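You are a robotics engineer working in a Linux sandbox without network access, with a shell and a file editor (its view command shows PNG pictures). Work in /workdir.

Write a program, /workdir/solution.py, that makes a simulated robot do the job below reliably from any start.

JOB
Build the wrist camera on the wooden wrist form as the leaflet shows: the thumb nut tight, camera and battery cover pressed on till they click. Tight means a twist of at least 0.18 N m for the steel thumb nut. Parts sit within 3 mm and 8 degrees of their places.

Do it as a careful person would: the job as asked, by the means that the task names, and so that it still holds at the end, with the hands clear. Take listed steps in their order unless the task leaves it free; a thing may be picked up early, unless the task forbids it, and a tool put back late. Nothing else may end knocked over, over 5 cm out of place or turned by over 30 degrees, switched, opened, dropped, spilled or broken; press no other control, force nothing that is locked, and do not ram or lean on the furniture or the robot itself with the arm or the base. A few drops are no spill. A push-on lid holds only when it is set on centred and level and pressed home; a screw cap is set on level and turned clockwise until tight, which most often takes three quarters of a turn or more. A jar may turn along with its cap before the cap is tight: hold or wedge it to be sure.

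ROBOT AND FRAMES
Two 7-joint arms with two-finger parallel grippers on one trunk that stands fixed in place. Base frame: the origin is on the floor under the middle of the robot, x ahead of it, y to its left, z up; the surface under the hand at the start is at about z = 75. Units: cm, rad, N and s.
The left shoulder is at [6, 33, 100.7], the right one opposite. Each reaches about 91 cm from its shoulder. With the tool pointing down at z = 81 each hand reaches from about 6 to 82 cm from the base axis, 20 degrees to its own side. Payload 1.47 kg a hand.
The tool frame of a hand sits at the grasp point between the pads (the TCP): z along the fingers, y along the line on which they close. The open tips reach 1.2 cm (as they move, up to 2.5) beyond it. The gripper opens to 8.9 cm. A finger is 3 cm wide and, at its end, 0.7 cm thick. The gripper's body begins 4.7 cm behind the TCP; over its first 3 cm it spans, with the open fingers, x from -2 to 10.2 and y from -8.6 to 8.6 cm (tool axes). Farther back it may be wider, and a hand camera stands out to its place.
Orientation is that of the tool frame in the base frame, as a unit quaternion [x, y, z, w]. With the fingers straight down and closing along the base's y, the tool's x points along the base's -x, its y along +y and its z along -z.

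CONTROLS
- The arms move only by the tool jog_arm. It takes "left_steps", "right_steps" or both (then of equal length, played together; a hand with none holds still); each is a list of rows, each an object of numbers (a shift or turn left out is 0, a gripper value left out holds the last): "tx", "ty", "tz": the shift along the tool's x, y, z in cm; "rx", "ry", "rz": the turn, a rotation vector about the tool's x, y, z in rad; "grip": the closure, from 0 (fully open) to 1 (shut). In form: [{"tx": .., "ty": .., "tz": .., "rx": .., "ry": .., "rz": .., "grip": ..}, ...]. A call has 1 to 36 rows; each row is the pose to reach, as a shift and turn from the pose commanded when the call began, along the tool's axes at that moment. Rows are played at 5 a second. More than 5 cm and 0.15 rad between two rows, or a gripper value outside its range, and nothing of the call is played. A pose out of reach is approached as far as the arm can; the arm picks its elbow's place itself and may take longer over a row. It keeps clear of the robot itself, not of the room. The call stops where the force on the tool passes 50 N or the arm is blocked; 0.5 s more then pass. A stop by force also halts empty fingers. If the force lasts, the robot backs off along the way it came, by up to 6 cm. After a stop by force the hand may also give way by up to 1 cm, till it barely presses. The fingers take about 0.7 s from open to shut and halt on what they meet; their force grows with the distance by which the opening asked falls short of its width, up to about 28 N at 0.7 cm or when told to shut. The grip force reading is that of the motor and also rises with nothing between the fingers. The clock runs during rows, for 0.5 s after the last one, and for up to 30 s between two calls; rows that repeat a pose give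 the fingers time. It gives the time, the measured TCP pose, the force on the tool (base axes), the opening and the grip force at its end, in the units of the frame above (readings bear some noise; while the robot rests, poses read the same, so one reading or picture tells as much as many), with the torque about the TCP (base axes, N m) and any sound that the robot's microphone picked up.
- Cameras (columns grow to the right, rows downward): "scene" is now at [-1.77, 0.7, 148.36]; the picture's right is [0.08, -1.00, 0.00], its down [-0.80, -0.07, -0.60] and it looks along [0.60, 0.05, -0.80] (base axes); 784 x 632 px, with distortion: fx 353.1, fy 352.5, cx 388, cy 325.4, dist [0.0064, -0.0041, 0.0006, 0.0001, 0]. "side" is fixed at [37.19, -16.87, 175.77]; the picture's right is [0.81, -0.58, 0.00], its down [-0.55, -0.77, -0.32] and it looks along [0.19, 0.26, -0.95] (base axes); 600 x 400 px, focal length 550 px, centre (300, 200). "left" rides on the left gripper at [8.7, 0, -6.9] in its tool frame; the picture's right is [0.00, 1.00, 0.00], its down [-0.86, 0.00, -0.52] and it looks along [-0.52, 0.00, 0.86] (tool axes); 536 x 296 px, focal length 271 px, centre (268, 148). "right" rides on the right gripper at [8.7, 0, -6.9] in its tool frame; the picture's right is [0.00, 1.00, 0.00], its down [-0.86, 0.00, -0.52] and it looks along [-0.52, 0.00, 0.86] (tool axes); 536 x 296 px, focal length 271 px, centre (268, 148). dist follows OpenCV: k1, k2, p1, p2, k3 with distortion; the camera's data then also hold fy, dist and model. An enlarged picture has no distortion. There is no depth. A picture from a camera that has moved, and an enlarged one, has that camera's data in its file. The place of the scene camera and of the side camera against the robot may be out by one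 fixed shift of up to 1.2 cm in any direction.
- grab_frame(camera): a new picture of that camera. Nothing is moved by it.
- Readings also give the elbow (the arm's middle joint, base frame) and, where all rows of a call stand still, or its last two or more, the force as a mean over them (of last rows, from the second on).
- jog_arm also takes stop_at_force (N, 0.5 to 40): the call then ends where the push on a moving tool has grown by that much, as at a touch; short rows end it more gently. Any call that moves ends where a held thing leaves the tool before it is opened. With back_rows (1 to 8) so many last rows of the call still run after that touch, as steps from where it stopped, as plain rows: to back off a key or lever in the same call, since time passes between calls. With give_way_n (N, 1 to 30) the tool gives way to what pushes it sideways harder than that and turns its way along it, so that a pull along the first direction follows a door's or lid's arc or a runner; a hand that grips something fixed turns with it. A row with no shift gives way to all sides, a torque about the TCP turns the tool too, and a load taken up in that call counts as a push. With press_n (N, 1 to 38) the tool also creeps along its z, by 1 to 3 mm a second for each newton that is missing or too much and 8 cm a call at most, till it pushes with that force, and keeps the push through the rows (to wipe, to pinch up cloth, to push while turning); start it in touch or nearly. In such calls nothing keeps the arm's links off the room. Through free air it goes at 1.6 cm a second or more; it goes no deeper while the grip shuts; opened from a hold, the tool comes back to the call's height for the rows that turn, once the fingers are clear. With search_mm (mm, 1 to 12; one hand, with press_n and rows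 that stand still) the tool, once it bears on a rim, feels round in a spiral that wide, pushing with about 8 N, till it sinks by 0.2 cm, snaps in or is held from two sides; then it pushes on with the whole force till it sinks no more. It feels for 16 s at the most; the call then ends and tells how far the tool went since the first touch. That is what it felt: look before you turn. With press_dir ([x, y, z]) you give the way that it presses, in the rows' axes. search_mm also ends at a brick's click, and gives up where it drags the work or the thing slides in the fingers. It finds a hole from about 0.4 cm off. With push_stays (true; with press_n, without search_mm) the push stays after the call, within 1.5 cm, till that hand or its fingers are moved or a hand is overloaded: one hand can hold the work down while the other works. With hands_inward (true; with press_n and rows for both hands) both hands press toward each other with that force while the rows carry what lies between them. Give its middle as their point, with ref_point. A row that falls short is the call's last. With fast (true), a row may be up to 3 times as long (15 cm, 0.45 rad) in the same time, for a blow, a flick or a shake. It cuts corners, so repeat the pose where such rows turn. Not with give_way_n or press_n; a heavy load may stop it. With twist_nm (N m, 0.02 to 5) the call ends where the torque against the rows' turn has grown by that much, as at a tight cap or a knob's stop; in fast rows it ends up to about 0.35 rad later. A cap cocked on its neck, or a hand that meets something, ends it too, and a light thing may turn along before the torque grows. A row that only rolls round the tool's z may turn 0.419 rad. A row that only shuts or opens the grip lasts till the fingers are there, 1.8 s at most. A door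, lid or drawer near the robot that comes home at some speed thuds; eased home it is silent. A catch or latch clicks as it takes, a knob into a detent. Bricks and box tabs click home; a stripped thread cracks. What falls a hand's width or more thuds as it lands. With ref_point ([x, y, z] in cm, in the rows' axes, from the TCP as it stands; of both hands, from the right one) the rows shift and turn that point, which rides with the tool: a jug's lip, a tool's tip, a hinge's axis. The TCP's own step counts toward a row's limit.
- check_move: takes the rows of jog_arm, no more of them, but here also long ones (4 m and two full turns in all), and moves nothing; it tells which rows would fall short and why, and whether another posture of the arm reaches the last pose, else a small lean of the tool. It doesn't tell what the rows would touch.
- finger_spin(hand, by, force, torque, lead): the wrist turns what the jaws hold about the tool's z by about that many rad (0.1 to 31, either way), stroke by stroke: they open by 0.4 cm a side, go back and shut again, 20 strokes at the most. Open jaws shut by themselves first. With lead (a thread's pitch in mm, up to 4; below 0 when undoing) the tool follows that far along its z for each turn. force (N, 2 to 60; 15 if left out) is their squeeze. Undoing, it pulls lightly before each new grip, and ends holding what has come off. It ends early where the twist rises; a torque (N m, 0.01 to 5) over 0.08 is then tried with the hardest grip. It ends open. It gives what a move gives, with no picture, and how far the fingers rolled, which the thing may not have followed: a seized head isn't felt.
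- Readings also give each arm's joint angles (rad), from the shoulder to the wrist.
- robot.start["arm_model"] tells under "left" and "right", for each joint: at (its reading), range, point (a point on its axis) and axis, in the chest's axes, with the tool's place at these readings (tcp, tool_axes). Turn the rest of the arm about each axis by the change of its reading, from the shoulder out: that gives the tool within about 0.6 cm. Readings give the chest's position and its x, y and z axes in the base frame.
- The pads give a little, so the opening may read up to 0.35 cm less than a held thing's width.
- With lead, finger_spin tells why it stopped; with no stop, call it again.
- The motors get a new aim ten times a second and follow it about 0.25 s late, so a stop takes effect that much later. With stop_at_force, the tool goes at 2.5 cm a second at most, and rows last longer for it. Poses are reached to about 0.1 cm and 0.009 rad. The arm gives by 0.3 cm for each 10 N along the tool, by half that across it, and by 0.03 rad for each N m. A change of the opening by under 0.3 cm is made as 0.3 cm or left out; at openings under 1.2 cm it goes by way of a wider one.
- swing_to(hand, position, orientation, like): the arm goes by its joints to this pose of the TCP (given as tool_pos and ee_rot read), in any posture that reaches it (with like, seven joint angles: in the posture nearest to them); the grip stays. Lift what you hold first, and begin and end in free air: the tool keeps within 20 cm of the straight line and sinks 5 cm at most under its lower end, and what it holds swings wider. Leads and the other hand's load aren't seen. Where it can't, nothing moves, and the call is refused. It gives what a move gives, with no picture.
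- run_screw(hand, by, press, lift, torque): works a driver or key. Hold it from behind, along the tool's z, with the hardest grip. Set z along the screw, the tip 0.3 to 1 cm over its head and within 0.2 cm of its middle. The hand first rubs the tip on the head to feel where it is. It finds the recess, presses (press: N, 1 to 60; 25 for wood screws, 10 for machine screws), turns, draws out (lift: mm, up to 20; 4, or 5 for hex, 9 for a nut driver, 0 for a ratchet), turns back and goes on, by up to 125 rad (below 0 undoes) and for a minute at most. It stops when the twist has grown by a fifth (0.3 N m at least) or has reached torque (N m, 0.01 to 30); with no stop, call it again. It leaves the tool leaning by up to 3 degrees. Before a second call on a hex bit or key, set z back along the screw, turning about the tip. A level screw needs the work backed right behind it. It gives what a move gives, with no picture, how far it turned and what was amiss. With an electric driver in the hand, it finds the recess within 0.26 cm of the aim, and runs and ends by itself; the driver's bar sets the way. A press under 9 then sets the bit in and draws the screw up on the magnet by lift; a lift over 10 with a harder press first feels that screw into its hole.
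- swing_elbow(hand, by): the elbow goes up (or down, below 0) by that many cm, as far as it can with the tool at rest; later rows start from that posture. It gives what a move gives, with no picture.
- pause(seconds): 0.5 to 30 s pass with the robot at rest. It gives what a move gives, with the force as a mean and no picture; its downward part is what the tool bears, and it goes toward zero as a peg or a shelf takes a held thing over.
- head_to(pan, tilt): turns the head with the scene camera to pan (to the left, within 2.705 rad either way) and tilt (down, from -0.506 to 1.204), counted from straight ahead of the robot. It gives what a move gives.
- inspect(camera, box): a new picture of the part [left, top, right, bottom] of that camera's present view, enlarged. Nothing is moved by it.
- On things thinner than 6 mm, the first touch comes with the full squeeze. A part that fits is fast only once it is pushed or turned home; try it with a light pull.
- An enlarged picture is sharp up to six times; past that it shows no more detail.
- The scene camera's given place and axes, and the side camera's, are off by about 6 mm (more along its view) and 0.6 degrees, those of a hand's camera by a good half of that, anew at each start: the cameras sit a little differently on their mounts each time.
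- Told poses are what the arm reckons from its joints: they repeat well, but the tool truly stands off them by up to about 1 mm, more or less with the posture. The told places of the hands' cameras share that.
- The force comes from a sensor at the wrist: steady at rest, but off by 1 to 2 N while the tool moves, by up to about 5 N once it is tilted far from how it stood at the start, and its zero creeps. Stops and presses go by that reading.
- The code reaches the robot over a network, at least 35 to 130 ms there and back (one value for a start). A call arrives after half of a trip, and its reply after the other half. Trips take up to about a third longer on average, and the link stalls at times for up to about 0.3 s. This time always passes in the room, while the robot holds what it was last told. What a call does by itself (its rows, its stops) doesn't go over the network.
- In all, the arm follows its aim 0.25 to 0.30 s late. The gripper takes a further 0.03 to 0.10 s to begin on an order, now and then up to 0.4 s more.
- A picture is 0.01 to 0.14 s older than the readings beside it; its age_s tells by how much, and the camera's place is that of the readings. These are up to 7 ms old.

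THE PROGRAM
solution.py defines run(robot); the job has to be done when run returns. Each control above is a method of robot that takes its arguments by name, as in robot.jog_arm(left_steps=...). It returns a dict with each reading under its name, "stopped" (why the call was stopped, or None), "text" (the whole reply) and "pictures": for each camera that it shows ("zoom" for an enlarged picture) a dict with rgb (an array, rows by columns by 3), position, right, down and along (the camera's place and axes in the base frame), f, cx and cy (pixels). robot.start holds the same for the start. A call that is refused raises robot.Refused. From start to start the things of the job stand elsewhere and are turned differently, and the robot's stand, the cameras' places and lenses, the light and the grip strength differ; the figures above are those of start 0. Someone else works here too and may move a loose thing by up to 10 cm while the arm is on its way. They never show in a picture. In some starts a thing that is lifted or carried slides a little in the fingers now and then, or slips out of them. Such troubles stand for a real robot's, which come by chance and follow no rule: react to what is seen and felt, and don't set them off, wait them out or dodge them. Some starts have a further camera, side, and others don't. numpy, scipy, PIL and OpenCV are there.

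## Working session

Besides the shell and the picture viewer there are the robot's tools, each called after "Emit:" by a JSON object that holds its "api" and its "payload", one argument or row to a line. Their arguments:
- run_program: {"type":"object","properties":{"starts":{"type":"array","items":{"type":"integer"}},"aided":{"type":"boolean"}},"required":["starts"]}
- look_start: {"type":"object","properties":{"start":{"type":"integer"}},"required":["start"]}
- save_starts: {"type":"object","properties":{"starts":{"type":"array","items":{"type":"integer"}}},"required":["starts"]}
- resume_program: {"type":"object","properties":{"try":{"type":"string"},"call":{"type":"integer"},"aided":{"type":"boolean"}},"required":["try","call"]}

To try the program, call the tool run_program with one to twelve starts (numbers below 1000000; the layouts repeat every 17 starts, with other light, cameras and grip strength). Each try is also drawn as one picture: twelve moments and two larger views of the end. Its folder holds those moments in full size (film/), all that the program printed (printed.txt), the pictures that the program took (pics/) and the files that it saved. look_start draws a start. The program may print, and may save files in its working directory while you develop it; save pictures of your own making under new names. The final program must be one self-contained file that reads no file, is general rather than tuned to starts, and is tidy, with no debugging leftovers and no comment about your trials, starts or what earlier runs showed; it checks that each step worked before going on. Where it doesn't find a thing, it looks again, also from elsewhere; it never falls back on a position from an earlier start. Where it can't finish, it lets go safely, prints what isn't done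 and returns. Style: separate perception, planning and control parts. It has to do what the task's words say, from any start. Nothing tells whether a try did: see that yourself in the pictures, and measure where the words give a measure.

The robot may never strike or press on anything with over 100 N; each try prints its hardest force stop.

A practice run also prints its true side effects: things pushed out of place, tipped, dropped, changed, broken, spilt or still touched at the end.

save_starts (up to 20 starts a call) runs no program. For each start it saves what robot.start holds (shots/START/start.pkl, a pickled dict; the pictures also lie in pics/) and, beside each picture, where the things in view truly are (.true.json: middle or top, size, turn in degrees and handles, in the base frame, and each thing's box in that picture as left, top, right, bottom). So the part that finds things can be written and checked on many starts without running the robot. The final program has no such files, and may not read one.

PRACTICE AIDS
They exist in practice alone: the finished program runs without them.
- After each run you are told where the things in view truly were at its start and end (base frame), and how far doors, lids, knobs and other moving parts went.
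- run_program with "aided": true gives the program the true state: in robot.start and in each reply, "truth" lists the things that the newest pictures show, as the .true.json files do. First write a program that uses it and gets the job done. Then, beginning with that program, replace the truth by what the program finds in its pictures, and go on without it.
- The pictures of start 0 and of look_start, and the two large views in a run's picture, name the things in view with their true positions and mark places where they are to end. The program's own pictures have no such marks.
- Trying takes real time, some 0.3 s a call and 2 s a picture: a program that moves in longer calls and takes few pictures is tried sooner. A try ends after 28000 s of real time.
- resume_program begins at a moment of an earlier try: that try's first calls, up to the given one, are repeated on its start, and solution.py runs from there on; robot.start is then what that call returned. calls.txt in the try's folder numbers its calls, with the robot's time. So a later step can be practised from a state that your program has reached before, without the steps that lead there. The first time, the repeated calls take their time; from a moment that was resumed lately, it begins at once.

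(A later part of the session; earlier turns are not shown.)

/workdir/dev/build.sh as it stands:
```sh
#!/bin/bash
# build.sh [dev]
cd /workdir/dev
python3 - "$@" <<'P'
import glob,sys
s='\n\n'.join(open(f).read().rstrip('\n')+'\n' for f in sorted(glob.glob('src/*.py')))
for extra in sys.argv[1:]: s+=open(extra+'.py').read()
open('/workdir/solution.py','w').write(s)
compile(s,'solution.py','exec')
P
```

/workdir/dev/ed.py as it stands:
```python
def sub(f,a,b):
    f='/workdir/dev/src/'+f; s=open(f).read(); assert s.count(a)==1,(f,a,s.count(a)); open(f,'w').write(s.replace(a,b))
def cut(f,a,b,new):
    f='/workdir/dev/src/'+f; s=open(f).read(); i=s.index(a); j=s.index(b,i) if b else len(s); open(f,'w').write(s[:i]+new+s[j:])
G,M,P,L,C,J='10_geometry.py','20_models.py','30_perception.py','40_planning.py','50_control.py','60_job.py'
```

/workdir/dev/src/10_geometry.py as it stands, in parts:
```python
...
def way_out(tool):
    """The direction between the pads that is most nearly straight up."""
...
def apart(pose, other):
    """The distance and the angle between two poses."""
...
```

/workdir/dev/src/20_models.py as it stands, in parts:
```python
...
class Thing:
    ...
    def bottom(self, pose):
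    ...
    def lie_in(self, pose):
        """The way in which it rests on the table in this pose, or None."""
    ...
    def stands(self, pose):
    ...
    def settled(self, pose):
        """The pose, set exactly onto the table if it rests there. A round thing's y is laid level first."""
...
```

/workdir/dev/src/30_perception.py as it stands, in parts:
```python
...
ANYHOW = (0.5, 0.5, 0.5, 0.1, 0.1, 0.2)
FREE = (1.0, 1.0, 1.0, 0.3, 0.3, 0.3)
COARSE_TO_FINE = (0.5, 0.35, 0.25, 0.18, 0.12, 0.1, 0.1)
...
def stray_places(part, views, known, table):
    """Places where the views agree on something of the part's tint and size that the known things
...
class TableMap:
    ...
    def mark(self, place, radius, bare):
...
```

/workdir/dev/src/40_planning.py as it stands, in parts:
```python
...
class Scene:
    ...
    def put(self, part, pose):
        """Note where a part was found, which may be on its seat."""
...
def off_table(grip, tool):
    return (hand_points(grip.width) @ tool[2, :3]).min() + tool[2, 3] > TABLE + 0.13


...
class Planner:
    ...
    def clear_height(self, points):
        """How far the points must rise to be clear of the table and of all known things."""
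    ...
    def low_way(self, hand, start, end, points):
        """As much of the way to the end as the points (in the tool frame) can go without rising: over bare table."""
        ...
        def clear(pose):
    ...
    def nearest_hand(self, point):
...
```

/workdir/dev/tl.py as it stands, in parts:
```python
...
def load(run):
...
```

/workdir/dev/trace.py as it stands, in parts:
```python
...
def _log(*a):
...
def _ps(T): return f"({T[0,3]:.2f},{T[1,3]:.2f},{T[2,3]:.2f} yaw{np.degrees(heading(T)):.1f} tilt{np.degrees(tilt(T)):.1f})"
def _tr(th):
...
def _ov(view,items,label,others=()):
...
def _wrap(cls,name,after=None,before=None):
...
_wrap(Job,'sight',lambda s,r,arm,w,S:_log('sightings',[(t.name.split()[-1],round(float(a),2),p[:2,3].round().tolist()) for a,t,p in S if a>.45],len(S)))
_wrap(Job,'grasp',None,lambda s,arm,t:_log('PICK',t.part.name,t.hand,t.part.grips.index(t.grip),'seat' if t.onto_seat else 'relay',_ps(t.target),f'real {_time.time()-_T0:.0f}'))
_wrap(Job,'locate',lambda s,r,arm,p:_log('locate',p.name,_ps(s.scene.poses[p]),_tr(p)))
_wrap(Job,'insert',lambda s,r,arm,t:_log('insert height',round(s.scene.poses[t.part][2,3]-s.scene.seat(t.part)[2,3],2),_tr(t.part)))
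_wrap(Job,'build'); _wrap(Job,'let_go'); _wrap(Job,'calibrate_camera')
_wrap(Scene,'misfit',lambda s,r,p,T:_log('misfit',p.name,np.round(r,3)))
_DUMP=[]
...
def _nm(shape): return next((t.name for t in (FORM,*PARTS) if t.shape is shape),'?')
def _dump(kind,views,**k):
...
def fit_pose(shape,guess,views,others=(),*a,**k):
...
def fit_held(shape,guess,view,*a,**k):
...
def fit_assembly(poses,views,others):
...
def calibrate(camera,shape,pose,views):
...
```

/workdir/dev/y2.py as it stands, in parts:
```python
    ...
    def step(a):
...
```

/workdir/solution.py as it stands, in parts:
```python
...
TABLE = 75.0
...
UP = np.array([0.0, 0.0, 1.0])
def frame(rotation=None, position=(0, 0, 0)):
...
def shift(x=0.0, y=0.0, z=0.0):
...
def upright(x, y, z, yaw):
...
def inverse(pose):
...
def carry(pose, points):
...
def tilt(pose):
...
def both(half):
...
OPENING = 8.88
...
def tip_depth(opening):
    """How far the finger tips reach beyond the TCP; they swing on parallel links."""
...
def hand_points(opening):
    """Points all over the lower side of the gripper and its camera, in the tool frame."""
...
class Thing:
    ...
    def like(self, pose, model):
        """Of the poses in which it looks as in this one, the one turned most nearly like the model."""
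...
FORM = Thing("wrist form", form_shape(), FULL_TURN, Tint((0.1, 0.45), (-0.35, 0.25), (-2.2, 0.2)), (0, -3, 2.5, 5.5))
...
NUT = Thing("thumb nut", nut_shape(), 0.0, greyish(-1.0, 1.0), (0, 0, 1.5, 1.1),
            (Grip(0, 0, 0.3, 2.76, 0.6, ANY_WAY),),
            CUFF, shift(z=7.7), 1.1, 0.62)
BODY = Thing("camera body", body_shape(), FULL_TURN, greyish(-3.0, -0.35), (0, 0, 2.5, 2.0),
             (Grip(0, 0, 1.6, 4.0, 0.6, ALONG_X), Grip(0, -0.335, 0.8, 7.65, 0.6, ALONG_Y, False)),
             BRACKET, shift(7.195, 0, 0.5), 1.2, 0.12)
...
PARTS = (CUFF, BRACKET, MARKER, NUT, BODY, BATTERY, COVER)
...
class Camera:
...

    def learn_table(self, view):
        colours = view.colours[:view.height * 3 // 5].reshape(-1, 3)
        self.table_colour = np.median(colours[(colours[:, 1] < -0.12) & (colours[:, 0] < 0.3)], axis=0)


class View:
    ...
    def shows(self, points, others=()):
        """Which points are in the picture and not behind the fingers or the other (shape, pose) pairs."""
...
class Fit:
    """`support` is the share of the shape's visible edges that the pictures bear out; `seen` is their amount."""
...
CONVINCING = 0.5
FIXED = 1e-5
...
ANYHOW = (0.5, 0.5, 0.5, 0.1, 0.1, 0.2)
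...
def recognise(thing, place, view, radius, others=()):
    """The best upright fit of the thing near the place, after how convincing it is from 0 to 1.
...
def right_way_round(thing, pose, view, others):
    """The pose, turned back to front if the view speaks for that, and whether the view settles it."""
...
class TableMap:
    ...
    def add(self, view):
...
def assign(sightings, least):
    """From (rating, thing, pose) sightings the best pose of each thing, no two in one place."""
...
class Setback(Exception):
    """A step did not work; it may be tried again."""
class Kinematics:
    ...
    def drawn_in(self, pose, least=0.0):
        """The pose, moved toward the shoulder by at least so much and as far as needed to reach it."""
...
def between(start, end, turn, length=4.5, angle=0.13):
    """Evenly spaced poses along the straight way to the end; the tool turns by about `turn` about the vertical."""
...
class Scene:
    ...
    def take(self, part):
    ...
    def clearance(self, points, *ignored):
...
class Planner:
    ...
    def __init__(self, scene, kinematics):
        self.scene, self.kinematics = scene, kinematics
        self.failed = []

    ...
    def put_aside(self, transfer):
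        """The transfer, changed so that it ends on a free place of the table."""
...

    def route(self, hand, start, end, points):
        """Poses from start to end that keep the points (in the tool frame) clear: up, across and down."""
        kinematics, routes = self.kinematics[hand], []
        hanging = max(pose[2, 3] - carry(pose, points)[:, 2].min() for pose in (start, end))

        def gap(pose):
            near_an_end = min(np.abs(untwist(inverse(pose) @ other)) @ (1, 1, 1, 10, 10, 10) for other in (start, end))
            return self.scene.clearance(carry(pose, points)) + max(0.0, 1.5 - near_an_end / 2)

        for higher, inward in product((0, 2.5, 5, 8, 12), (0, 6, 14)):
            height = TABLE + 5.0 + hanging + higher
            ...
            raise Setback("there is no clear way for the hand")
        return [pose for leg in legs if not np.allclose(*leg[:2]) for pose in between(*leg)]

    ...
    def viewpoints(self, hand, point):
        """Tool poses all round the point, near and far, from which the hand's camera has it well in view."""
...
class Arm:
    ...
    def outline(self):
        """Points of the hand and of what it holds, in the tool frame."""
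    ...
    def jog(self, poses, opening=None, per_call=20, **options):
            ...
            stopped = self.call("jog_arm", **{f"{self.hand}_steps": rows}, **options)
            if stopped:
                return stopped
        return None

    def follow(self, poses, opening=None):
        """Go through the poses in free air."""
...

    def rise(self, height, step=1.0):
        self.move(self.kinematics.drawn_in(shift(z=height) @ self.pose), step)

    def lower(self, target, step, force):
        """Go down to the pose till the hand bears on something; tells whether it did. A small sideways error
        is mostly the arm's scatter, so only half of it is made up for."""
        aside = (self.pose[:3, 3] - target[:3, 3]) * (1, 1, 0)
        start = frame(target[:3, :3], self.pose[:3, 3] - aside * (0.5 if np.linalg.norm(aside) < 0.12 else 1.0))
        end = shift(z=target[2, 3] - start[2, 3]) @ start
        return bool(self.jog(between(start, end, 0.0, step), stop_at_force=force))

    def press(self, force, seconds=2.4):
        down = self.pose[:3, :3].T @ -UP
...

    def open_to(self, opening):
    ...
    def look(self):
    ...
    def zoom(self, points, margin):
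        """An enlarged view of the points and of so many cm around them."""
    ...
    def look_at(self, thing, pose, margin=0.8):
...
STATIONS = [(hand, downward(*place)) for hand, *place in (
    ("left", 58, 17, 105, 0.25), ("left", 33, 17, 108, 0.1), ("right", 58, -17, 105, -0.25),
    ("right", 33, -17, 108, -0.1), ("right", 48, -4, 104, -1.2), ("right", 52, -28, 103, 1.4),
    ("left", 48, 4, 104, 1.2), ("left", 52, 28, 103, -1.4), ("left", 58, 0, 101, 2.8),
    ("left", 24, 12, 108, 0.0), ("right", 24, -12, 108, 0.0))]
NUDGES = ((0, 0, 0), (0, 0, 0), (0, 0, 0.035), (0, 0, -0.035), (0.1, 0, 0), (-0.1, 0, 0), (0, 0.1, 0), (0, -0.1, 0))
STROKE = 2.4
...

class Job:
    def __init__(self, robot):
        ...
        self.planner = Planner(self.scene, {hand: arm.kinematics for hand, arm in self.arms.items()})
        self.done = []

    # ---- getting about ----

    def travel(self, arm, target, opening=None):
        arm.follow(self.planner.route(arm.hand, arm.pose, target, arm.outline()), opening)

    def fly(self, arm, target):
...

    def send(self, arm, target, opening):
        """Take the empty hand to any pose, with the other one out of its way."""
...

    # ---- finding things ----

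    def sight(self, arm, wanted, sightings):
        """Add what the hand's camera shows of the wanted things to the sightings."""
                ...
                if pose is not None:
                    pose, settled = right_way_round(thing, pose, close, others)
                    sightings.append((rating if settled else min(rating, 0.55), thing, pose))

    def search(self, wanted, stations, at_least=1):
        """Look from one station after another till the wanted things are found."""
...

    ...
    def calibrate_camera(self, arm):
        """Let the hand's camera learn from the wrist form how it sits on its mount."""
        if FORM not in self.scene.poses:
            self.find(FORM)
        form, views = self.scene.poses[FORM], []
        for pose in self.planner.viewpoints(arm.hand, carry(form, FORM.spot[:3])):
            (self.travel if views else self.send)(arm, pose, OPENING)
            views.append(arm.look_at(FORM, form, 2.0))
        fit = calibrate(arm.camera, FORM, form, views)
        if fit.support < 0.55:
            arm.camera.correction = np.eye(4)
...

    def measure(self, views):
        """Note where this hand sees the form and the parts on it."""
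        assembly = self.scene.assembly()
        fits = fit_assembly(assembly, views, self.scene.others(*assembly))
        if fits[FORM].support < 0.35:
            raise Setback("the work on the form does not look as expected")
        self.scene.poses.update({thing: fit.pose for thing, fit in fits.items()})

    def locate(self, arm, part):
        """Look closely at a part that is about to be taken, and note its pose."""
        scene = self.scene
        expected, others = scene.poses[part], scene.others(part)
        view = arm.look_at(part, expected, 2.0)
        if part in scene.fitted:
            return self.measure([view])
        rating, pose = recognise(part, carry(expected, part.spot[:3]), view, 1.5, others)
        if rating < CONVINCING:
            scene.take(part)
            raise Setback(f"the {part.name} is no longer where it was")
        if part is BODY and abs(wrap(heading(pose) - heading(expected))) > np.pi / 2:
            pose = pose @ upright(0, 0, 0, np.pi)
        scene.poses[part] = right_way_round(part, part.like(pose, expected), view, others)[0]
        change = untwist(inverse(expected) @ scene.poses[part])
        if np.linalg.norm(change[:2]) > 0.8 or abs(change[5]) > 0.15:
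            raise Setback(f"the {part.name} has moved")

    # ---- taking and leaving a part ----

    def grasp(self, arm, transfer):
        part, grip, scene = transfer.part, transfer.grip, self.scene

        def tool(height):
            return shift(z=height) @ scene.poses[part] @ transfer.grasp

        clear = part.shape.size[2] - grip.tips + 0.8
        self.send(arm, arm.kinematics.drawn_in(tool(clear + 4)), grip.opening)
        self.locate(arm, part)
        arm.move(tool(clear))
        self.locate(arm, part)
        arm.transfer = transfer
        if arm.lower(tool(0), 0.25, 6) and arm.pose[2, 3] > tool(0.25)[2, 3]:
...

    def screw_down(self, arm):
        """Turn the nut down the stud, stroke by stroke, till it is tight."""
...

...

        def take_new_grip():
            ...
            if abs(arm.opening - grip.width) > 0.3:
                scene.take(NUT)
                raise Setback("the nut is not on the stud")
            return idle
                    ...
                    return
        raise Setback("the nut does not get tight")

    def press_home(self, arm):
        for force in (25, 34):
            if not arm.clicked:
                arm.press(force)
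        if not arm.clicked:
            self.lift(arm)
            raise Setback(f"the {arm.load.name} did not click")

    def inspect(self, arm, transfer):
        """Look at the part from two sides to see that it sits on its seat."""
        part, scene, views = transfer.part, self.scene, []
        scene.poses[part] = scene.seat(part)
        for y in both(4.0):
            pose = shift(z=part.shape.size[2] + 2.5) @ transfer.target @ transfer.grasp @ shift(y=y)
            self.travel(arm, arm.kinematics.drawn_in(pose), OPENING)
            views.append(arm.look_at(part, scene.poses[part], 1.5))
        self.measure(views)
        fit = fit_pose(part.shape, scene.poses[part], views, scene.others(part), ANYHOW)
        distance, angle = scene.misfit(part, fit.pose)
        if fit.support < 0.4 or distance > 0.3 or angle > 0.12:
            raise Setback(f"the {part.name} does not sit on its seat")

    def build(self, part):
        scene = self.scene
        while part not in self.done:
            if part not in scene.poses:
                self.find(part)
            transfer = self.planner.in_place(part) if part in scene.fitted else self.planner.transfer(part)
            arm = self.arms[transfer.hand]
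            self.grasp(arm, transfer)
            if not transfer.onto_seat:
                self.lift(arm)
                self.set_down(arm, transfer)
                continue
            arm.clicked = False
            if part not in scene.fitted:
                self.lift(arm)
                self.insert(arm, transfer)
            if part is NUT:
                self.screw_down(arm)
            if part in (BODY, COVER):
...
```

```bash
cd /workdir/dev; python3 - <<'P'
from ed import *
sub(L,'''    return (hand_points(grip.width) @ tool[2, :3]).min() + tool[2, 3] > TABLE + 0.13
''','''    """Whether the finger tips stay just clear of the table, and the rest of the hand well clear."""
    points = hand_points(grip.width)
    return np.all(points @ tool[2, :3] + tool[2, 3] > TABLE + np.where(points[:, 2] < -4, 0.8, 0.13))
''')
sub(L,"    def route(self, hand, start, end, points):","    def route(self, hand, start, end, points, length):")
sub(L,"for pose in between(*leg)]","for pose in between(*leg, length)]")
sub(C,'''        if stopped:
            raise Setback(f"the {self.hand} arm was {stopped}")

    def move(''','''        if stopped or poses and np.any(apart(self.pose, poses[-1]) > (1.5, 0.1)):
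            raise Setback(f"the {self.hand} arm was {stopped or 'not able to follow'}")

    def move(''')
cut(C,"    def rise(self","    def press(",'''    def rise(self, height, step=1.0):
        self.move(self.kinematics.drawn_in(shift(*way_out(self.pose) * height) @ self.pose), step)

    def lower(self, target, step, force, up=UP):
        """Go down to the pose till the hand bears on something; tells whether it did. A small sideways error
        is mostly the arm's scatter, so only half of it is made up for."""
        way = up * ((target - self.pose)[:3, 3] @ up)
        aside = (self.pose - target)[:3, 3] + way
        start = frame(target[:3, :3], self.pose[:3, 3] - aside * (0.5 if np.linalg.norm(aside) < 0.12 else 1.0))
        return bool(self.jog(between(start, shift(*way) @ start, 0.0, step), stop_at_force=force))

''')
cut(J,"NUDGES =","class Job:",'''CLOSE_RING = ((0.8, 22, 0.25), (2.0, 15, 0.4), (3.3, 20, 0.2), (4.6, 15, 0.4), (5.4, 21, 0.3))
WIDE_RING = ((0.7, 25, 0.35), (2.0, 21, 0.5), (3.2, 24, 0.4), (4.4, 21, 0.55), (5.5, 25, 0.4))
NUDGES = ((0, 0, 0), (0, 0, 0), (0, 0, 0.035), (0, 0, -0.035), (0.1, 0, 0), (-0.1, 0, 0), (0, 0.1, 0), (0, -0.1, 0))
STROKE = 2.4
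TIGHT = 0.28


''')
sub(J,'''        self.done = []
''','''        self.done, self.fastened = [], []
''')
sub(J,'''        arm.follow(self.planner.route(arm.hand, arm.pose, target, arm.outline()), opening)
''','''        arm.follow(self.planner.route(arm.hand, arm.pose, target, arm.outline(), 3.0 if arm.load else 4.5), opening)

    def convey(self, arm, target):
        """Take the held part to a pose, just above the table for as long as the way is free."""
        arm.follow(self.planner.low_way(arm.hand, arm.pose, target @ inverse(arm.load_pose), arm.outline()))
        self.check_load(arm)
        self.travel(arm, arm.kinematics.drawn_in(target @ inverse(arm.load_pose)))
        self.check_load(arm)
''')
sub(J,'''    # ---- finding things ----
''','''    def tour(self, hand, poses):
        """Take the open hand to one pose after another; yields its arm at each."""
        for index, pose in enumerate(poses):
            (self.travel if index else self.send)(self.arms[hand], pose, OPENING)
            yield self.arms[hand]

    def tour_round(self, place):
        hand = self.planner.nearest_hand(place)
        return self.tour(hand, self.planner.viewpoints(hand, place, WIDE_RING))

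    def visit(self, stations):
        for hand, pose in stations:
            yield from self.tour(hand, [self.arms[hand].kinematics.drawn_in(pose)])

    # ---- finding things ----
''')
sub(J,"right_way_round(thing, pose, close, others)","right_way_round(thing, pose, [close], others, thing.twins if thing is BODY else ())")
cut(J,"    def search(self","    def learn_table",'''    def search(self, wanted, at_least):
        """Look from one station after another till the wanted things are found standing on the table."""
        sightings = []
        for count, arm in enumerate(self.visit(STATIONS), 1):
            self.sight(arm, wanted, sightings)
            if count >= at_least and len(assign(sightings, 0.72 if count < 2 else 0.62)) == len(wanted):
                break
        self.scene.poses.update(assign(sightings, CONVINCING))

    def examine(self, part, place):
        """The best fit of the part near the place, as seen from all round."""
        views = [arm.zoom(place[None], 1.25 * part.shape.radius + 1.2) for arm in self.tour_round(place)]
        views = [view for view in views if view.shows(place[None])[0]]
        return pin_down(part, place, views, self.scene.others()) if len(views) > 1 else Fit(None, 0.0, 0.0)

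    def find(self, part):
        """Look for a part that may lie anywhere and in any way: round its last place, then all over the table."""
        scene, views, tried, best = self.scene, [], [], Fit(None, 0.0, 0.0)
        rounds = [self.tour_round(scene.last_places[part])] if part in scene.last_places else []
        for arms in rounds + [self.visit(STATIONS[:4]), self.visit(STATIONS[4:])]:
            for arm in arms:
                views.append(arm.look())
                scene.table.add(views[-1])
            places = stray_places(part, views, scene.poses, scene.table)
            for place in islice((place for place in places if all(np.linalg.norm(place - old) > 2.5 for old in tried)), 3):
                tried.append(place)
                best = max(best, self.examine(part, place), key=lambda fit: fit.support)
                if best.support > 0.6:
                    return scene.put(part, best.pose)
        if best.support < CONVINCING:
            raise Setback(f"the {part.name} is nowhere to be seen")
        scene.put(part, best.pose)

''')
cut(J,"        if FORM not in self.scene.poses:\n            self.find(FORM)","        fit = calibrate(",'''        if FORM not in self.scene.poses:
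            self.search([FORM], 1)
        if FORM not in self.scene.poses:
            raise Setback("the wrist form is nowhere to be seen")
        form = self.scene.poses[FORM]
        poses = self.planner.viewpoints(arm.hand, carry(form, FORM.spot[:3]), CLOSE_RING)
        views = [arm.look_at(FORM, form, 2.0) for arm in self.tour(arm.hand, poses)]
''')
cut(J,"    def measure(self",'    def screw_down(','''    def measure(self, views):
        """Note where this hand sees the form and the parts on it, and see that the last loose one is still there."""
        assembly = self.scene.assembly()
        fits = fit_assembly(assembly, views, self.scene.others(*assembly))
        if fits[FORM].support < 0.35:
            raise Setback("the work on the form does not look as expected")
        self.scene.poses.update({thing: fit.pose for thing, fit in fits.items()})
        last = list(fits)[-1]
        if last is not FORM and last not in self.fastened and fits[last].seen > 0.3 and fits[last].support < 0.3:
            self.lose(last, "is not on its seat")

    def lose(self, part, why):
        self.scene.take(part)
        if part in self.done:
            self.done.remove(part)
        raise Setback(f"the {part.name} {why}")

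    def locate(self, arm, part):
        """Look closely at a part that is about to be taken, and note its pose."""
        scene = self.scene
        expected, others = scene.poses[part], scene.others(part)
        view = arm.look_at(part, expected, 2.0)
        if part in scene.fitted:
            return self.measure([view])
        if part.stands(expected):
            rating, pose = recognise(part, carry(expected, part.spot[:3]), view, 1.5, others)
            if rating < CONVINCING:
                self.lose(part, "is no longer where it was")
            pose = part.like(pose, expected)
            if part is BODY:
                pose = min(pose, pose @ BODY.twins[0], key=lambda twin: apart(twin, expected)[1])
                pose = right_way_round(part, pose, [view], others, BODY.twins)[0]
        else:
            fit = fit_pose(part.shape, expected, [view], others, NEARLY_AS_IT_LIES if part.lie_in(expected) else NEARLY_SO)
            if fit.support < 0.4:
                self.lose(part, "no longer lies as it did")
            pose = part.settled(fit.pose)
        scene.poses[part] = pose
        if np.any(apart(pose, expected) > (0.8, 0.15)):
            raise Setback(f"the {part.name} has moved")

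    # ---- taking and leaving a part ----

    def grasp(self, arm, transfer):
        part, grip, scene = transfer.part, transfer.grip, self.scene

        def tool(height):
            pose = scene.poses[part] @ transfer.grasp
            return shift(*way_out(pose) * height) @ pose

        headroom = transfer.headroom(scene.poses[part])
        self.planner.tried.append(tool(0))
        self.send(arm, arm.kinematics.drawn_in(tool(headroom) @ shift(z=-4)), grip.opening)
        self.locate(arm, part)
        arm.move(arm.kinematics.drawn_in(tool(headroom)))
        self.locate(arm, part)
        arm.transfer = transfer
        if arm.lower(tool(0), 0.25, 6, way_out(tool(0))) and arm.pose[2, 3] > tool(0.25)[2, 3]:
            raise Setback(f"the fingers met something on their way to the {part.name}")
        arm.open_to(0.0)
        view = arm.look_at(part, scene.poses[part])
        fit = fit_pose(part.shape, scene.poses[part], [view], scene.others(part))
        if abs(arm.opening - grip.width + 0.1) > 0.35 or transfer.onto_seat and fit.support < 0.4:
            raise Setback(f"the fingers did not close on the {part.name}")
        self.planner.tried.pop()
        if fit.support > 0.4:
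            scene.poses[part] = fit.pose

    def lift(self, arm):
        part, scene = arm.transfer.part, self.scene
        pose = scene.poses[part]
        arm.look()
        arm.load, arm.load_pose = part, inverse(arm.pose) @ pose
        scene.take(part)
        if part.lie_in(pose):
            scene.table.mark(scene.last_places[part], np.hypot(*part.shape.size[:2]) / 2 + 1.5, bare=True)
        self.raise_load(arm)

    def raise_load(self, arm):
        height = self.planner.clear_height(carry(arm.pose @ arm.load_pose, arm.load.shape.points))
        arm.move(arm.kinematics.drawn_in(shift(z=height) @ arm.pose), 0.5)

    def check_load(self, arm):
        """Note how the part sits in the fingers now."""
        view = arm.look_at(arm.load, arm.pose @ arm.load_pose, 1.2)
        fit = fit_held(arm.load.shape, view.tool @ arm.load_pose, view)
        arm.load_pose = inverse(view.tool) @ fit.pose

    def rest_load(self, arm):
        self.scene.poses[arm.load] = arm.pose @ arm.load_pose
        arm.load = None

    def withdraw(self, arm):
        """Open the fingers and take them up off the part."""
        transfer, arm.transfer = arm.transfer, None
        arm.open_to(transfer.grip.opening)
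        arm.rise(transfer.headroom(arm.pose @ inverse(transfer.grasp)) + 0.2, 0.7)

    def set_down(self, arm, transfer):
        part, scene = transfer.part, self.scene
        self.planner.tried.append(transfer.target @ transfer.grasp)
        self.convey(arm, shift(z=2.0) @ transfer.target)
        arm.lower(shift(z=-0.8) @ transfer.target @ inverse(arm.load_pose), 0.15, 4)
        self.check_load(arm)
        pose = arm.pose @ arm.load_pose
        if part.bottom(pose) > TABLE + 0.7:
            scene.table.mark(carry(pose, part.shape.middle), 3.0, bare=False)
            raise Setback(f"the place chosen for the {part.name} is not free")
        self.planner.tried.pop()
        self.rest_load(arm)
        self.withdraw(arm)
        scene.poses[part] = part.settled(pose)
        if not part.lie_in(pose):
            scene.take(part)

    # ---- fitting a part ----

    def survey(self, arm, transfer):
        """Look at the seat with the hand that will bring the part, turned as it will be then."""
        part, base = transfer.part, transfer.part.base
        above = shift(z=part.entry + 2.5) @ transfer.target @ transfer.grasp
        poses = [arm.kinematics.drawn_in(above @ shift(y=y)) for y in (-5.0, 0.0, 5.0)]
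        poses = [pose for pose in poses if self.scene.clearance(carry(pose, hand_points(OPENING))) > 1.0]
        self.measure([arm.look_at(base, self.scene.poses[base], 1.5) for arm in self.tour(arm.hand, poses)])

    def insert(self, arm, transfer):
        """Bring the held part onto its seat."""
        part, scene = transfer.part, self.scene
        seat = part.like(scene.seat(part), transfer.target)

        def tool(height, x=0.0, y=0.0, yaw=0.0):
            return seat @ upright(x, y, height, yaw) @ inverse(arm.load_pose)

        self.convey(arm, shift(z=part.entry + 1.4) @ seat)
        arm.lower(tool(part.entry + 0.7), 0.2, 5)
        self.check_load(arm)
        for nudge in NUDGES:
            arm.lower(tool(-0.3, *nudge), 0.12, 5)
            self.check_load(arm)
            if arm.pose[2, 3] < tool(part.rest + 0.2)[2, 3]:
                self.rest_load(arm)
                scene.fitted.append(part)
                return
            arm.rise(0.6, 0.3)
            self.check_load(arm)
        raise Setback(f"the {part.name} will not go down onto its seat")

''')
sub(J,'''                scene.take(NUT)
                raise Setback("the nut is not on the stud")''','''                self.lose(NUT, "is not on the stud")''')
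sub(J,'''        raise Setback("the nut does not get tight")''','''        self.lose(NUT, "does not get tight")''')
cut(J,"    def press_home(",None,'''    def press_home(self, arm):
        def clicked():
            return any(arm.clicked for arm in self.arms.values())

        for force in (25, 34):
            if not clicked():
                arm.press(force)
        if not clicked():
            self.lift(arm)
            raise Setback(f"the {arm.load.name} did not click")

    def inspect(self, arm, transfer):
        """Look at the part from two sides to see that it sits on its seat."""
        part, scene, views = transfer.part, self.scene, []
        scene.poses[part] = scene.seat(part)
        for y in both(4.0):
            pose = shift(z=part.shape.size[2] + 2.5) @ transfer.target @ transfer.grasp @ shift(y=y)
            self.travel(arm, arm.kinematics.drawn_in(pose), OPENING)
            views.append(arm.look_at(part, scene.poses[part], 1.5))
        self.measure(views)
        fit = fit_pose(part.shape, scene.poses[part], views, scene.others(part), ANYHOW)
        if fit.support < 0.4 or not sits_at(part, fit.pose, scene.seat(part), 0.3):
            self.lose(part, "does not sit on its seat")

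    def advance(self, part):
        """Make the next transfer of the part; if that brings it onto its seat, fasten it there."""
        scene = self.scene
        if part not in scene.poses:
            self.find(part)
        transfer = self.planner.transfer(part)
        arm = self.arms[transfer.hand]
        if not transfer.onto_seat:
            self.grasp(arm, transfer)
            self.lift(arm)
            return self.set_down(arm, transfer)
        if part in scene.fitted:
            self.grasp(arm, transfer)
        else:
            self.survey(arm, transfer)
            self.grasp(arm, transfer)
            self.fastened = [other for other in self.fastened if other is not part]
            for each in self.arms.values():
                each.clicked = False
            self.lift(arm)
            self.insert(arm, transfer)
        if part.rest and part not in self.fastened:
            (self.screw_down if part is NUT else self.press_home)(arm)
            self.fastened.append(part)
        self.withdraw(arm)
        self.inspect(arm, transfer)
        self.done.append(part)

    # ---- the whole ----

    def let_go(self, arm):
        """After a setback, put down what the hand holds and take it clear."""
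        if arm.load:
            self.raise_load(arm)
            self.set_down(arm, self.planner.put_aside(arm.transfer))
        elif arm.transfer:
            part = arm.transfer.part
            if part not in self.scene.poses:
                self.scene.last_places[part] = arm.pose[:3, 3]
            self.withdraw(arm)

    def attempt(self, step, *arguments):
        """Free the hands and take the step; tells whether that went without a setback."""
        try:
            for arm in self.arms.values():
                self.let_go(arm)
            step(*arguments)
        except Setback as setback:
            print(f"Setback: {setback}.")
            return False
        return True

    def persist(self, step, *arguments):
        return any(self.attempt(step, *arguments) for _ in range(4))

    def prepare(self):
        """Get to know both cameras and the table; tells whether that worked."""
        steps = [(self.park, *self.arms.values()), *product((self.learn_table, self.calibrate_camera), self.arms.values()),
                 (self.search, PARTS, 4)]
        return all(self.persist(*step) for step in steps)

    def build(self):
        """Fit the parts in the leaflet's order, till all are on or one has had too many tries."""
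        tries = dict.fromkeys(PARTS, 16)
        while len(self.done) < len(PARTS) and tries[part := PARTS[len(self.done)]]:
            tries[part] -= 1
            self.attempt(self.advance, part)


def run(robot):
    job = Job(robot)
    if job.prepare():
        job.build()
    job.persist(job.park, *job.arms.values())
    missing = [part.name for part in PARTS if part not in job.done]
    print("Not fitted: " + ", ".join(missing) + "." if missing else "The wrist camera is built.")
''')
s=open('src/'+L).read().replace('self.failed','self.tried'); open('src/'+L,'w').write(s)
sub(P,"FREE = (1.0","NEARLY_AS_IT_LIES = (0.5, 0.5, 0.01, FIXED, FIXED, 0.2)\nNEARLY_SO = (0.2, 0.2, 0.02, 0.005, 0.005, 0.05)\nFREE = (1.0")
s=open('trace.py').read()
s=s.replace("_wrap(Job,'build'); _wrap(Job,'let_go'); _wrap(Job,'calibrate_camera')","""_wrap(Job,'advance'); _wrap(Job,'let_go'); _wrap(Job,'calibrate_camera')
_wrap(Job,'find',lambda s,r,p:_log('FOUND',p.name,_ps(s.scene.poses[p]),'seated' if p in s.scene.fitted else '',carry(s.scene.poses[p],p.shape.middle),_tr(p)),lambda s,p:_log('find',p.name,s.scene.last_places.get(p),f'real {_time.time()-_T0:.0f}'))
_wrap(Job,'set_down',lambda s,r,arm,t:_log('set down',t.part.name,_ps(s.scene.poses[t.part]) if t.part in s.scene.poses else None,_tr(t.part)))
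_wrap(Planner,'low_way',lambda s,r,h,a,b,p:_log('low way',len(r),'rows',round(float(np.linalg.norm((r[-1]-a)[:2,3])),1) if r else 0,'of',round(float(np.linalg.norm((b-a)[:2,3])),1)))
def _lean(T): return f"{np.degrees(np.arctan2(T[2,0],-T[2,2])):.0f}"
""")
s=s.replace("_wrap(Scene,'misfit',lambda s,r,p,T:_log('misfit',p.name,np.round(r,3)))","""_sa=sits_at
def sits_at(part,pose,place,distance):
    q=part.like(place,pose); _log('misfit',part.name.split()[-1],np.round([np.linalg.norm(carry(pose,part.shape.middle)-carry(q,part.shape.middle)),apart(pose,q)[1]],3)); return _sa(part,pose,place,distance)
_pd=pin_down
def pin_down(part,place,views,others):
    r=_pd(part,place,views,others); i=[_ov(v,[(part.shape,r.pose)],f'pin {part.name} {r.support:.2f}',others) for v in views]
    _log(f'pin ov{i}',part.name,'at',place,_ps(r.pose),f'sup {r.support:.2f} seen {r.seen:.2f}',_tr(part))
    _dump('pin',views,name=part.name,place=place,pose=r.pose,others=[(_nm(sh),T) for sh,T in others]); return r""")
s=s.replace("_ps(t.target),f'real","_ps(t.target),'lean',_lean(s.scene.poses[t.part]@t.grasp),'>',_lean(t.target@t.grasp),'uv',carry(inverse(t.grasp),t.grip.point)[::2]*(1,-1)+(0,tip_depth(t.grip.width)),f'real")
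open('trace.py','w').write(s)
P
cat > sm.sh <<'E'
#!/bin/bash
# sm.sh RUN... : compact summary
for r in "$@"; do echo "== $r"; grep -h "SETBACK\|SLID\|end real\|Traceback\|FOUND\|relay\|${X:-zzz}" ../runs/$r/log.txt | sed -E 's/ truth c.*yaw[-0-9.]+ (tilt[0-9.]+).*/ T:\1/; s/^\[ *([0-9]+) +[0-9.]+\]/\1/; s/held ov[0-9]+ //; s/\([^)]*\) sup/sup/; s/SETBACK in \w+/!!/; s/ real [0-9]+$//; s/(camera|wrist|thumb|battery) (b|c|n)/\2/g' | cut -c1-130 | paste -sd';' ; done
E
./build.sh trace; python3 -m pyflakes ../solution.py 2>&1 | head
```

```text
python3.13: No module named pyflakes
```

Emit:
{"api": "run_program", "payload": {
  "starts": [3,6,8,9],
  "aided": true
}}

```text
start 3: the program ran to its end; ended at 1560 s after 924 calls; force stops 0; side effects: none; picture: runs/023_start3/film.png
truly, at the start (base frame, cm): wrist cuff middle [71.9, 6.1, 79.4], turned -178.0 degrees; camera bracket middle [77.5, 22.8, 75.8], turned 39.0 degrees; marker block middle [65.2, 21.5, 76.6], turned -171.0 degrees; camera battery middle [51.3, -14.7, 76.3], turned 160.0 degrees; steel thumb nut middle [55.3, -4.0, 75.7], turned -117.0 degrees; camera body middle [75.9, -11.7, 76.7], turned -108.0 degrees; battery cover middle [70.7, -24.6, 75.8], turned -146.0 degrees; memory stick middle [45.0, 55.9, 77.4], turned -90.0 degrees; heat sink middle [33.5, 65.0, 76.0], turned -84.0 degrees; cooler fan middle [33.5, 55.0, 75.6], turned -100.0 degrees; drive card middle [45.0, 52.3, 77.1], turned 0.0 degrees; card holder middle [45.0, 58.5, 76.0], turned -90.0 degrees; black thumb nut middle [55.0, 53.5, 75.7], turned 90.0 degrees; main board middle [36.5, 80.0, 77.5], turned -90.0 degrees; black thumb nut middle [60.5, 53.5, 75.7], turned 90.0 degrees; computer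 chassis middle [53.5, 80.0, 79.3], turned -90.0 degrees
truly, at the end (base frame, cm): wrist cuff middle [63.5, -3.0, 81.6], turned -89.0 degrees; camera bracket middle [63.5, -6.7, 82.0], turned -91.0 degrees; marker block middle [63.6, -3.0, 83.3], turned -91.0 degrees; camera battery middle [63.4, -10.2, 84.6], turned 89.0 degrees; steel thumb nut middle [63.5, -3.0, 85.6], turned -99.0 degrees; camera body middle [63.0, -10.2, 83.4], turned -91.0 degrees; battery cover middle [63.4, -10.2, 85.7], turned 89.0 degrees; cooler fan middle [33.5, 55.0, 75.6], turned -100.0 degrees; drive card middle [45.0, 52.3, 77.1], turned 0.0 degrees; memory stick middle [45.0, 55.9, 77.4], turned -90.0 degrees; card holder middle [45.0, 58.5, 76.0], turned -90.0 degrees; heat sink middle [33.5, 65.0, 76.0], turned -84.0 degrees; black thumb nut middle [55.0, 53.5, 75.7], turned 90.0 degrees; black thumb nut middle [60.5, 53.5, 75.7], turned 90.0 degrees
Setback: the camera bracket slipped out of the fingers.
Setback: the marker block slipped out of the fingers.
Setback: the thumb nut is no longer where it was.
Setback: the thumb nut is no longer where it was.
Setback: the thumb nut is no longer where it was.
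Setback: no hand can take the camera body where it lies.
Setback: no hand can take the camera body where it lies.
Setback: the camera body slipped out of the fingers.
Setback: the camera body slipped out of the fingers.
Setback: the camera body slipped out of the fingers.
Setback: the right arm was not able to follow.
Setback: the right arm was not able to follow.
The wrist camera is built.

start 6: the program ran to its end; ended at 1030 s after 698 calls; force stops 0; side effects: none; picture: runs/023_start6/film.png
truly, at the start (base frame, cm): wrist cuff middle [71.5, -20.9, 79.4], turned 141.0 degrees; camera bracket middle [43.0, 4.7, 75.8], turned -129.0 degrees; marker block middle [49.2, 15.8, 76.6], turned -179.0 degrees; camera battery middle [52.1, -28.7, 76.3], turned -92.0 degrees; steel thumb nut middle [71.9, -31.6, 75.7], turned 101.0 degrees; camera body middle [48.1, -8.5, 76.7], turned 83.0 degrees; battery cover middle [56.8, -17.4, 75.8], turned -58.0 degrees; charging box lid middle [62.5, -44.5, 76.7], turned 0.0 degrees
truly, at the end (base frame, cm): wrist cuff middle [58.5, -3.0, 81.6], turned 91.0 degrees; camera bracket middle [58.7, -6.8, 82.0], turned -88.0 degrees; marker block middle [58.6, -3.0, 83.3], turned -88.0 degrees; camera battery middle [58.9, -10.3, 84.6], turned -88.0 degrees; steel thumb nut middle [58.5, -3.0, 85.6], turned 77.0 degrees; camera body middle [58.5, -10.2, 83.4], turned -88.0 degrees; battery cover middle [58.8, -10.2, 85.7], turned 93.0 degrees; drive card middle [40.0, 52.3, 77.1], turned 0.0 degrees; cooler fan middle [28.5, 55.0, 75.6], turned -100.0 degrees; memory stick middle [40.0, 55.9, 77.4], turned -90.0 degrees; card holder middle [40.0, 58.5, 76.0], turned -90.0 degrees; black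 thumb nut middle [50.0, 53.5, 75.7], turned 90.0 degrees; heat sink middle [28.5, 65.0, 76.0], turned -84.0 degrees; black thumb nut middle [55.5, 53.5, 75.7], turned 90.0 degrees; charging box lid middle [62.5, -44.5, 76.7], turned 0.0 degrees
Setback: the camera bracket slipped out of the fingers.
Setback: the marker block slipped out of the fingers.
Setback: the marker block slipped out of the fingers.
Setback: the camera body slipped out of the fingers.
Setback: the battery slipped out of the fingers.
Setback: the right arm was not able to follow.
The wrist camera is built.

start 8: the program ran to its end; ended at 787 s after 525 calls; force stops 0; side effects: none; picture: runs/023_start8/film.png
truly, at the start (base frame, cm): wrist cuff middle [52.3, 10.2, 79.4], turned -97.0 degrees; camera bracket middle [66.0, 31.8, 75.8], turned -129.0 degrees; marker block middle [52.2, 37.6, 76.6], turned 101.0 degrees; camera battery middle [58.2, -8.9, 76.3], turned 37.0 degrees; steel thumb nut middle [65.8, 19.7, 75.7], turned -48.0 degrees; camera body middle [73.5, -1.7, 76.7], turned 80.0 degrees; battery cover middle [66.1, -19.6, 75.8], turned 3.0 degrees; charging box lid middle [67.5, -29.5, 76.7], turned 0.0 degrees
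truly, at the end (base frame, cm): wrist cuff middle [63.5, 12.0, 81.6], turned -89.0 degrees; camera bracket middle [63.7, 8.2, 82.0], turned -89.0 degrees; marker block middle [63.6, 11.9, 83.3], turned 91.0 degrees; camera battery middle [63.7, 4.7, 84.6], turned -89.0 degrees; steel thumb nut middle [63.5, 12.0, 85.6], turned -37.0 degrees; camera body middle [63.4, 4.7, 83.4], turned -89.0 degrees; battery cover middle [63.7, 4.7, 85.7], turned 91.0 degrees; cooler fan middle [33.5, 70.0, 75.6], turned -100.0 degrees; charging box middle [62.0, -52.0, 79.1], turned -90.0 degrees
Setback: the camera body slipped out of the fingers.
Setback: the left arm was not able to follow.
Setback: the right arm was not able to follow.
The wrist camera is built.

start 9: the program ran to its end; ended at 3006 s after 1407 calls; force stops 0; side effects: none; picture: runs/023_start9/film.png
truly, at the start (base frame, cm): wrist cuff middle [44.7, 0.2, 79.4], turned -81.0 degrees; camera bracket middle [66.9, 20.4, 75.8], turned 142.0 degrees; marker block middle [33.4, 7.3, 76.6], turned -33.0 degrees; camera battery middle [35.9, -25.2, 76.3], turned 24.0 degrees; steel thumb nut middle [72.9, -5.4, 75.7], turned -61.0 degrees; camera body middle [57.9, -25.2, 76.7], turned -84.0 degrees; battery cover middle [49.9, -13.1, 75.8], turned -122.0 degrees
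truly, at the end (base frame, cm): wrist cuff middle [58.5, 2.0, 81.6], turned -89.0 degrees; camera bracket middle [58.8, -1.7, 82.0], turned -88.0 degrees; marker block middle [58.6, 2.1, 83.3], turned -88.0 degrees; camera battery middle [58.9, -5.1, 84.6], turned 93.0 degrees; steel thumb nut middle [58.5, 2.0, 85.6], turned 124.0 degrees; camera body middle [58.6, -5.1, 83.4], turned -88.0 degrees; battery cover middle [58.9, -5.1, 85.7], turned -88.0 degrees; drive card middle [40.0, 57.3, 77.1], turned 0.0 degrees; cooler fan middle [28.5, 60.0, 75.6], turned -100.0 degrees; memory stick middle [40.0, 60.9, 77.4], turned -90.0 degrees; card holder middle [40.0, 63.5, 76.0], turned -90.0 degrees; black thumb nut middle [50.0, 58.5, 75.7], turned 90.0 degrees; heat sink middle [28.5, 70.0, 76.0], turned -84.0 degrees; charging box lid middle [62.5, -39.5, 76.7], turned 0.0 degrees
Setback: the wrist cuff slipped out of the fingers.
Setback: the robot refused a move (it found no way there; nothing moved).
Setback: the robot refused a move (it found no way there; nothing moved).
Setback: the robot refused a move (it found no way there; nothing moved).
Setback: the robot refused a move (it found no way there; nothing moved).
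Setback: the robot refused a move (it found no way there; nothing moved).
Setback: the robot refused a move (it found no way there; nothing moved).
Setback: the camera bracket slipped out of the fingers.
Setback: the camera body has moved.
Setback: the right arm was not able to follow.
Setback: the right arm was not able to follow.
The wrist camera is built.
```

```bash
cd /workdir/dev; ./sm.sh 023_start3 023_start6 023_start8 023_start9; cat lg.py; grep -h "low way" ../runs/023*/log.txt | sed -E 's/.*low way//' | paste -sd';'
```

```text
== 023_start3
103 PICK bracket left 1 relay (57.26,13.12,75.00 yaw150.0 tilt0.0) lean -0 > -0 uv [0.   0.55];143 !! the bracket slipped out of the fingers;170 FOUND bracket (56.72,21.23,75.00 yaw-143.3 tilt0.0)  [53.701 18.973 75.85 ]  T:tilt0;200 bracket sup 0.75 slid [ 0.004 -0.001  0.509  0.001  0.005  0.004] SLID  T:tilt1;228 !! the marker block slipped out of the fingers;254 FOUND marker block (64.94,21.15,75.00 yaw-68.3 tilt0.0)  [64.937 21.146 76.6  ]  T:tilt0;304 !! the nut is no longer where it was;327 FOUND nut (55.27,-4.01,75.00 yaw57.3 tilt0.0)  [55.27  -4.005 75.75 ]  T:tilt0;340 !! the nut is no longer where it was;364 FOUND nut (55.27,-4.00,75.00 yaw-74.8 tilt0.0)  [55.274 -4.003 75.75 ]  T:tilt0;376 !! the nut is no longer where it was;399 FOUND nut (55.28,-4.00,75.00 yaw-75.0 tilt0.0)  [55.275 -4.    75.75 ]  T:tilt0;399 PICK nut right 0 relay (51.00,-3.00,75.00 yaw-0.0 tilt0.0) lean 10 > 10 uv [-0.    0.35];551 !! no hand can take the body where it lies;616 FOUND body (76.22,-11.83,75.00 yaw-108.5 tilt0.0)  [ 75.907 -11.721  76.75 ]  T:tilt0;616 !! no hand can take the body where it lies;635 FOUND body (76.26,-11.81,75.00 yaw-108.6 tilt0.0)  [ 75.942 -11.704  76.75 ]  T:tilt0;635 PICK body right 0 relay (60.00,-23.66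,75.00 yaw0.0 tilt0.0) lean 10 > 10 uv [0.  0.6];676 !! the body slipped out of the fingers;702 FOUND body (51.55,-24.63,75.00 yaw-130.0 tilt0.0)  [ 51.292 -24.419  76.75 ]  T:tilt0;724 !! the body slipped out of the fingers;750 FOUND body (45.62,-19.89,75.00 yaw-94.9 tilt0.0)  [ 45.29  -19.861  76.75 ]  T:tilt0;771 !! the body slipped out of the fingers;797 FOUND body (39.16,-20.37,75.00 yaw-111.9 tilt0.0)  [ 38.849 -20.244  76.75 ]  T:tilt0;827 !! the right arm was not able to follow;907 !! the right arm was not able to follow;924 end real 865 cuff T:tilt0
== 023_start6
156 !! the bracket slipped out of the fingers;182 FOUND bracket (40.55,9.18,75.00 yaw-89.9 tilt0.0)  [40.559  5.406 75.85 ]  T:tilt0;204 bracket sup 0.77 slid [ 0.003 -0.005  0.47   0.003  0.002 -0.002] SLID  T:tilt0;236 !! the marker block slipped out of the fingers;261 FOUND marker block (48.97,15.15,75.00 yaw-9.3 tilt0.0)  [48.968 15.15  76.6  ]  T:tilt0;280 !! the marker block slipped out of the fingers;305 FOUND marker block (54.47,6.87,75.00 yaw-81.8 tilt0.0)  [54.469  6.866 76.6  ]  T:tilt0;495 !! the body slipped out of the fingers;520 FOUND body (42.47,-11.70,75.00 yaw83.2 tilt0.0)  [ 42.807 -11.744  76.75 ]  T:tilt0;574 !! the battery slipped out of the fingers;599 FOUND battery (50.53,-29.48,75.00 yaw-65.7 tilt0.0)  [ 50.534 -29.484  76.35 ]  T:tilt0;632 PICK cover right 1 relay (54.00,-24.00,75.00 yaw30.0 tilt0.0) lean -10 > -10 uv [0.  0.5];681 !! the right arm was not able to follow;698 end real 581 cuff T:tilt0
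== 023_start8
329 PICK body right 0 relay (48.00,0.33,75.00 yaw-0.0 tilt0.0) lean 10 > 10 uv [0.  0.6];369 !! the body slipped out of the fingers;396 FOUND body (47.68,0.31,75.00 yaw-24.9 tilt0.0)  [47.542  0.006 76.75 ]  T:tilt0;426 !! the left arm was not able to follow;507 !! the right arm was not able to follow;525 end real 413 cuff T:tilt0
== 023_start9
118 !! the cuff slipped out of the fingers;253 !! the robot refused a move (it found no way there; nothing moved);386 !! the robot refused a move (it found no way there; nothing moved);509 !! the robot refused a move (it found no way there; nothing moved);630 !! the robot refused a move (it found no way there; nothing moved);763 !! the robot refused a move (it found no way there; nothing moved);894 !! the robot refused a move (it found no way there; nothing moved);916 FOUND cuff (40.31,5.61,75.00 yaw83.9 tilt0.0)  [40.309  5.614 79.35 ]  T:tilt0;968 !! the bracket slipped out of the fingers;1032 FOUND bracket (58.45,18.59,75.00 yaw34.6 tilt0.0)  [61.549 20.729 75.85 ]  T:tilt0;1102 PICK nut right 0 relay (63.00,-15.00,75.00 yaw0.0 tilt0.0) lean -10 > -10 uv [0.   0.35];1272 !! the body has moved;1293 body sup 0.70 slid [ 0.001  0.003  0.28   0.     0.001 -0.001] SLID  T:tilt2;1302 !! the right arm was not able to follow;1383 !! the right arm was not able to follow;1401 end real 1889 cuff T:tilt0
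import sys,re
# lg.py run first last [all]
a,b=int(sys.argv[2]),int(sys.argv[3]); al=len(sys.argv)>4
for l in open(f'/workdir/runs/{sys.argv[1]}/log.txt'):
    m=re.match(r'\[\s*(\d+)',l)
    if m and not a<=int(m.group(1))<=b or 'fit[best]' in l: continue
    l=re.sub(r'"\w+ joints allow[^"]*"(: \[[^\]]*\])?,? ?','',l.rstrip()); l=re.sub(r"'\w+_mean force': \[[^\]]*\],? ?",'',l)
    l=l.replace(' [] ',' ').replace('{} ','')
    l=re.sub(r'; the commanded pose[^\'"]*','',l)
    if not al:
        if re.search(r'(jog_arm|swing_to) \w+ \d* ->',l) and 'STOP' not in l: continue
        l=re.sub(r' q \[[^\]]*\]','',l)
    print(l[:int(__import__('os').environ.get('W',330))])
 0 rows 0 of 12.4; 9 rows 0.0 of 32.0; 26 rows 11.9 of 29.7; 17 rows 11.9 of 29.8; 43 rows 15.0 of 24.5; 9 rows 14.9 of 24.2; 0 rows 0 of 4.2; 5 rows 1.8 of 12.6; 14 rows 0.0 of 20.2; 16 rows 4.0 of 13.9; 6 rows 3.7 of 18.7; 0 rows 0 of 20.1; 5 rows 3.7 of 26.2; 9 rows 0.0 of 12.9; 21 rows 3.6 of 16.1; 13 rows 5.5 of 22.0; 11 rows 3.9 of 21.6; 3 rows 4.0 of 21.9; 16 rows 9.5 of 21.0; 15 rows 9.3 of 20.5; 20 rows 0.0 of 10.8; 12 rows 15.7 of 31.4; 0 rows 0 of 11.2; 24 rows 3.7 of 16.6; 25 rows 3.9 of 19.7; 9 rows 5.7 of 20.9; 0 rows 0 of 7.2; 2 rows 0.0 of 14.4; 1 rows 0.0 of 11.2; 11 rows 3.7 of 24.3; 9 rows 14.0 of 27.9; 0 rows 0 of 8.0; 0 rows 0 of 25.0; 16 rows 3.6 of 16.3; 13 rows 3.7 of 16.5; 34 rows 7.4 of 14.7; 16 rows 13.2 of 24.5; 4 rows 2.0 of 14.0; 0 rows 0 of 18.7; 33 rows 9.5 of 28.5; 19 rows 9.5 of 28.5; 17 rows 13.8 of 25.6; 2 rows 2.0 of 13.7; 13 rows 0.0 of 17.5; 9 rows 9.1 of 20.0; 14 rows 11.4 of 30.4; 5 rows 0.0 of 12.1
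```

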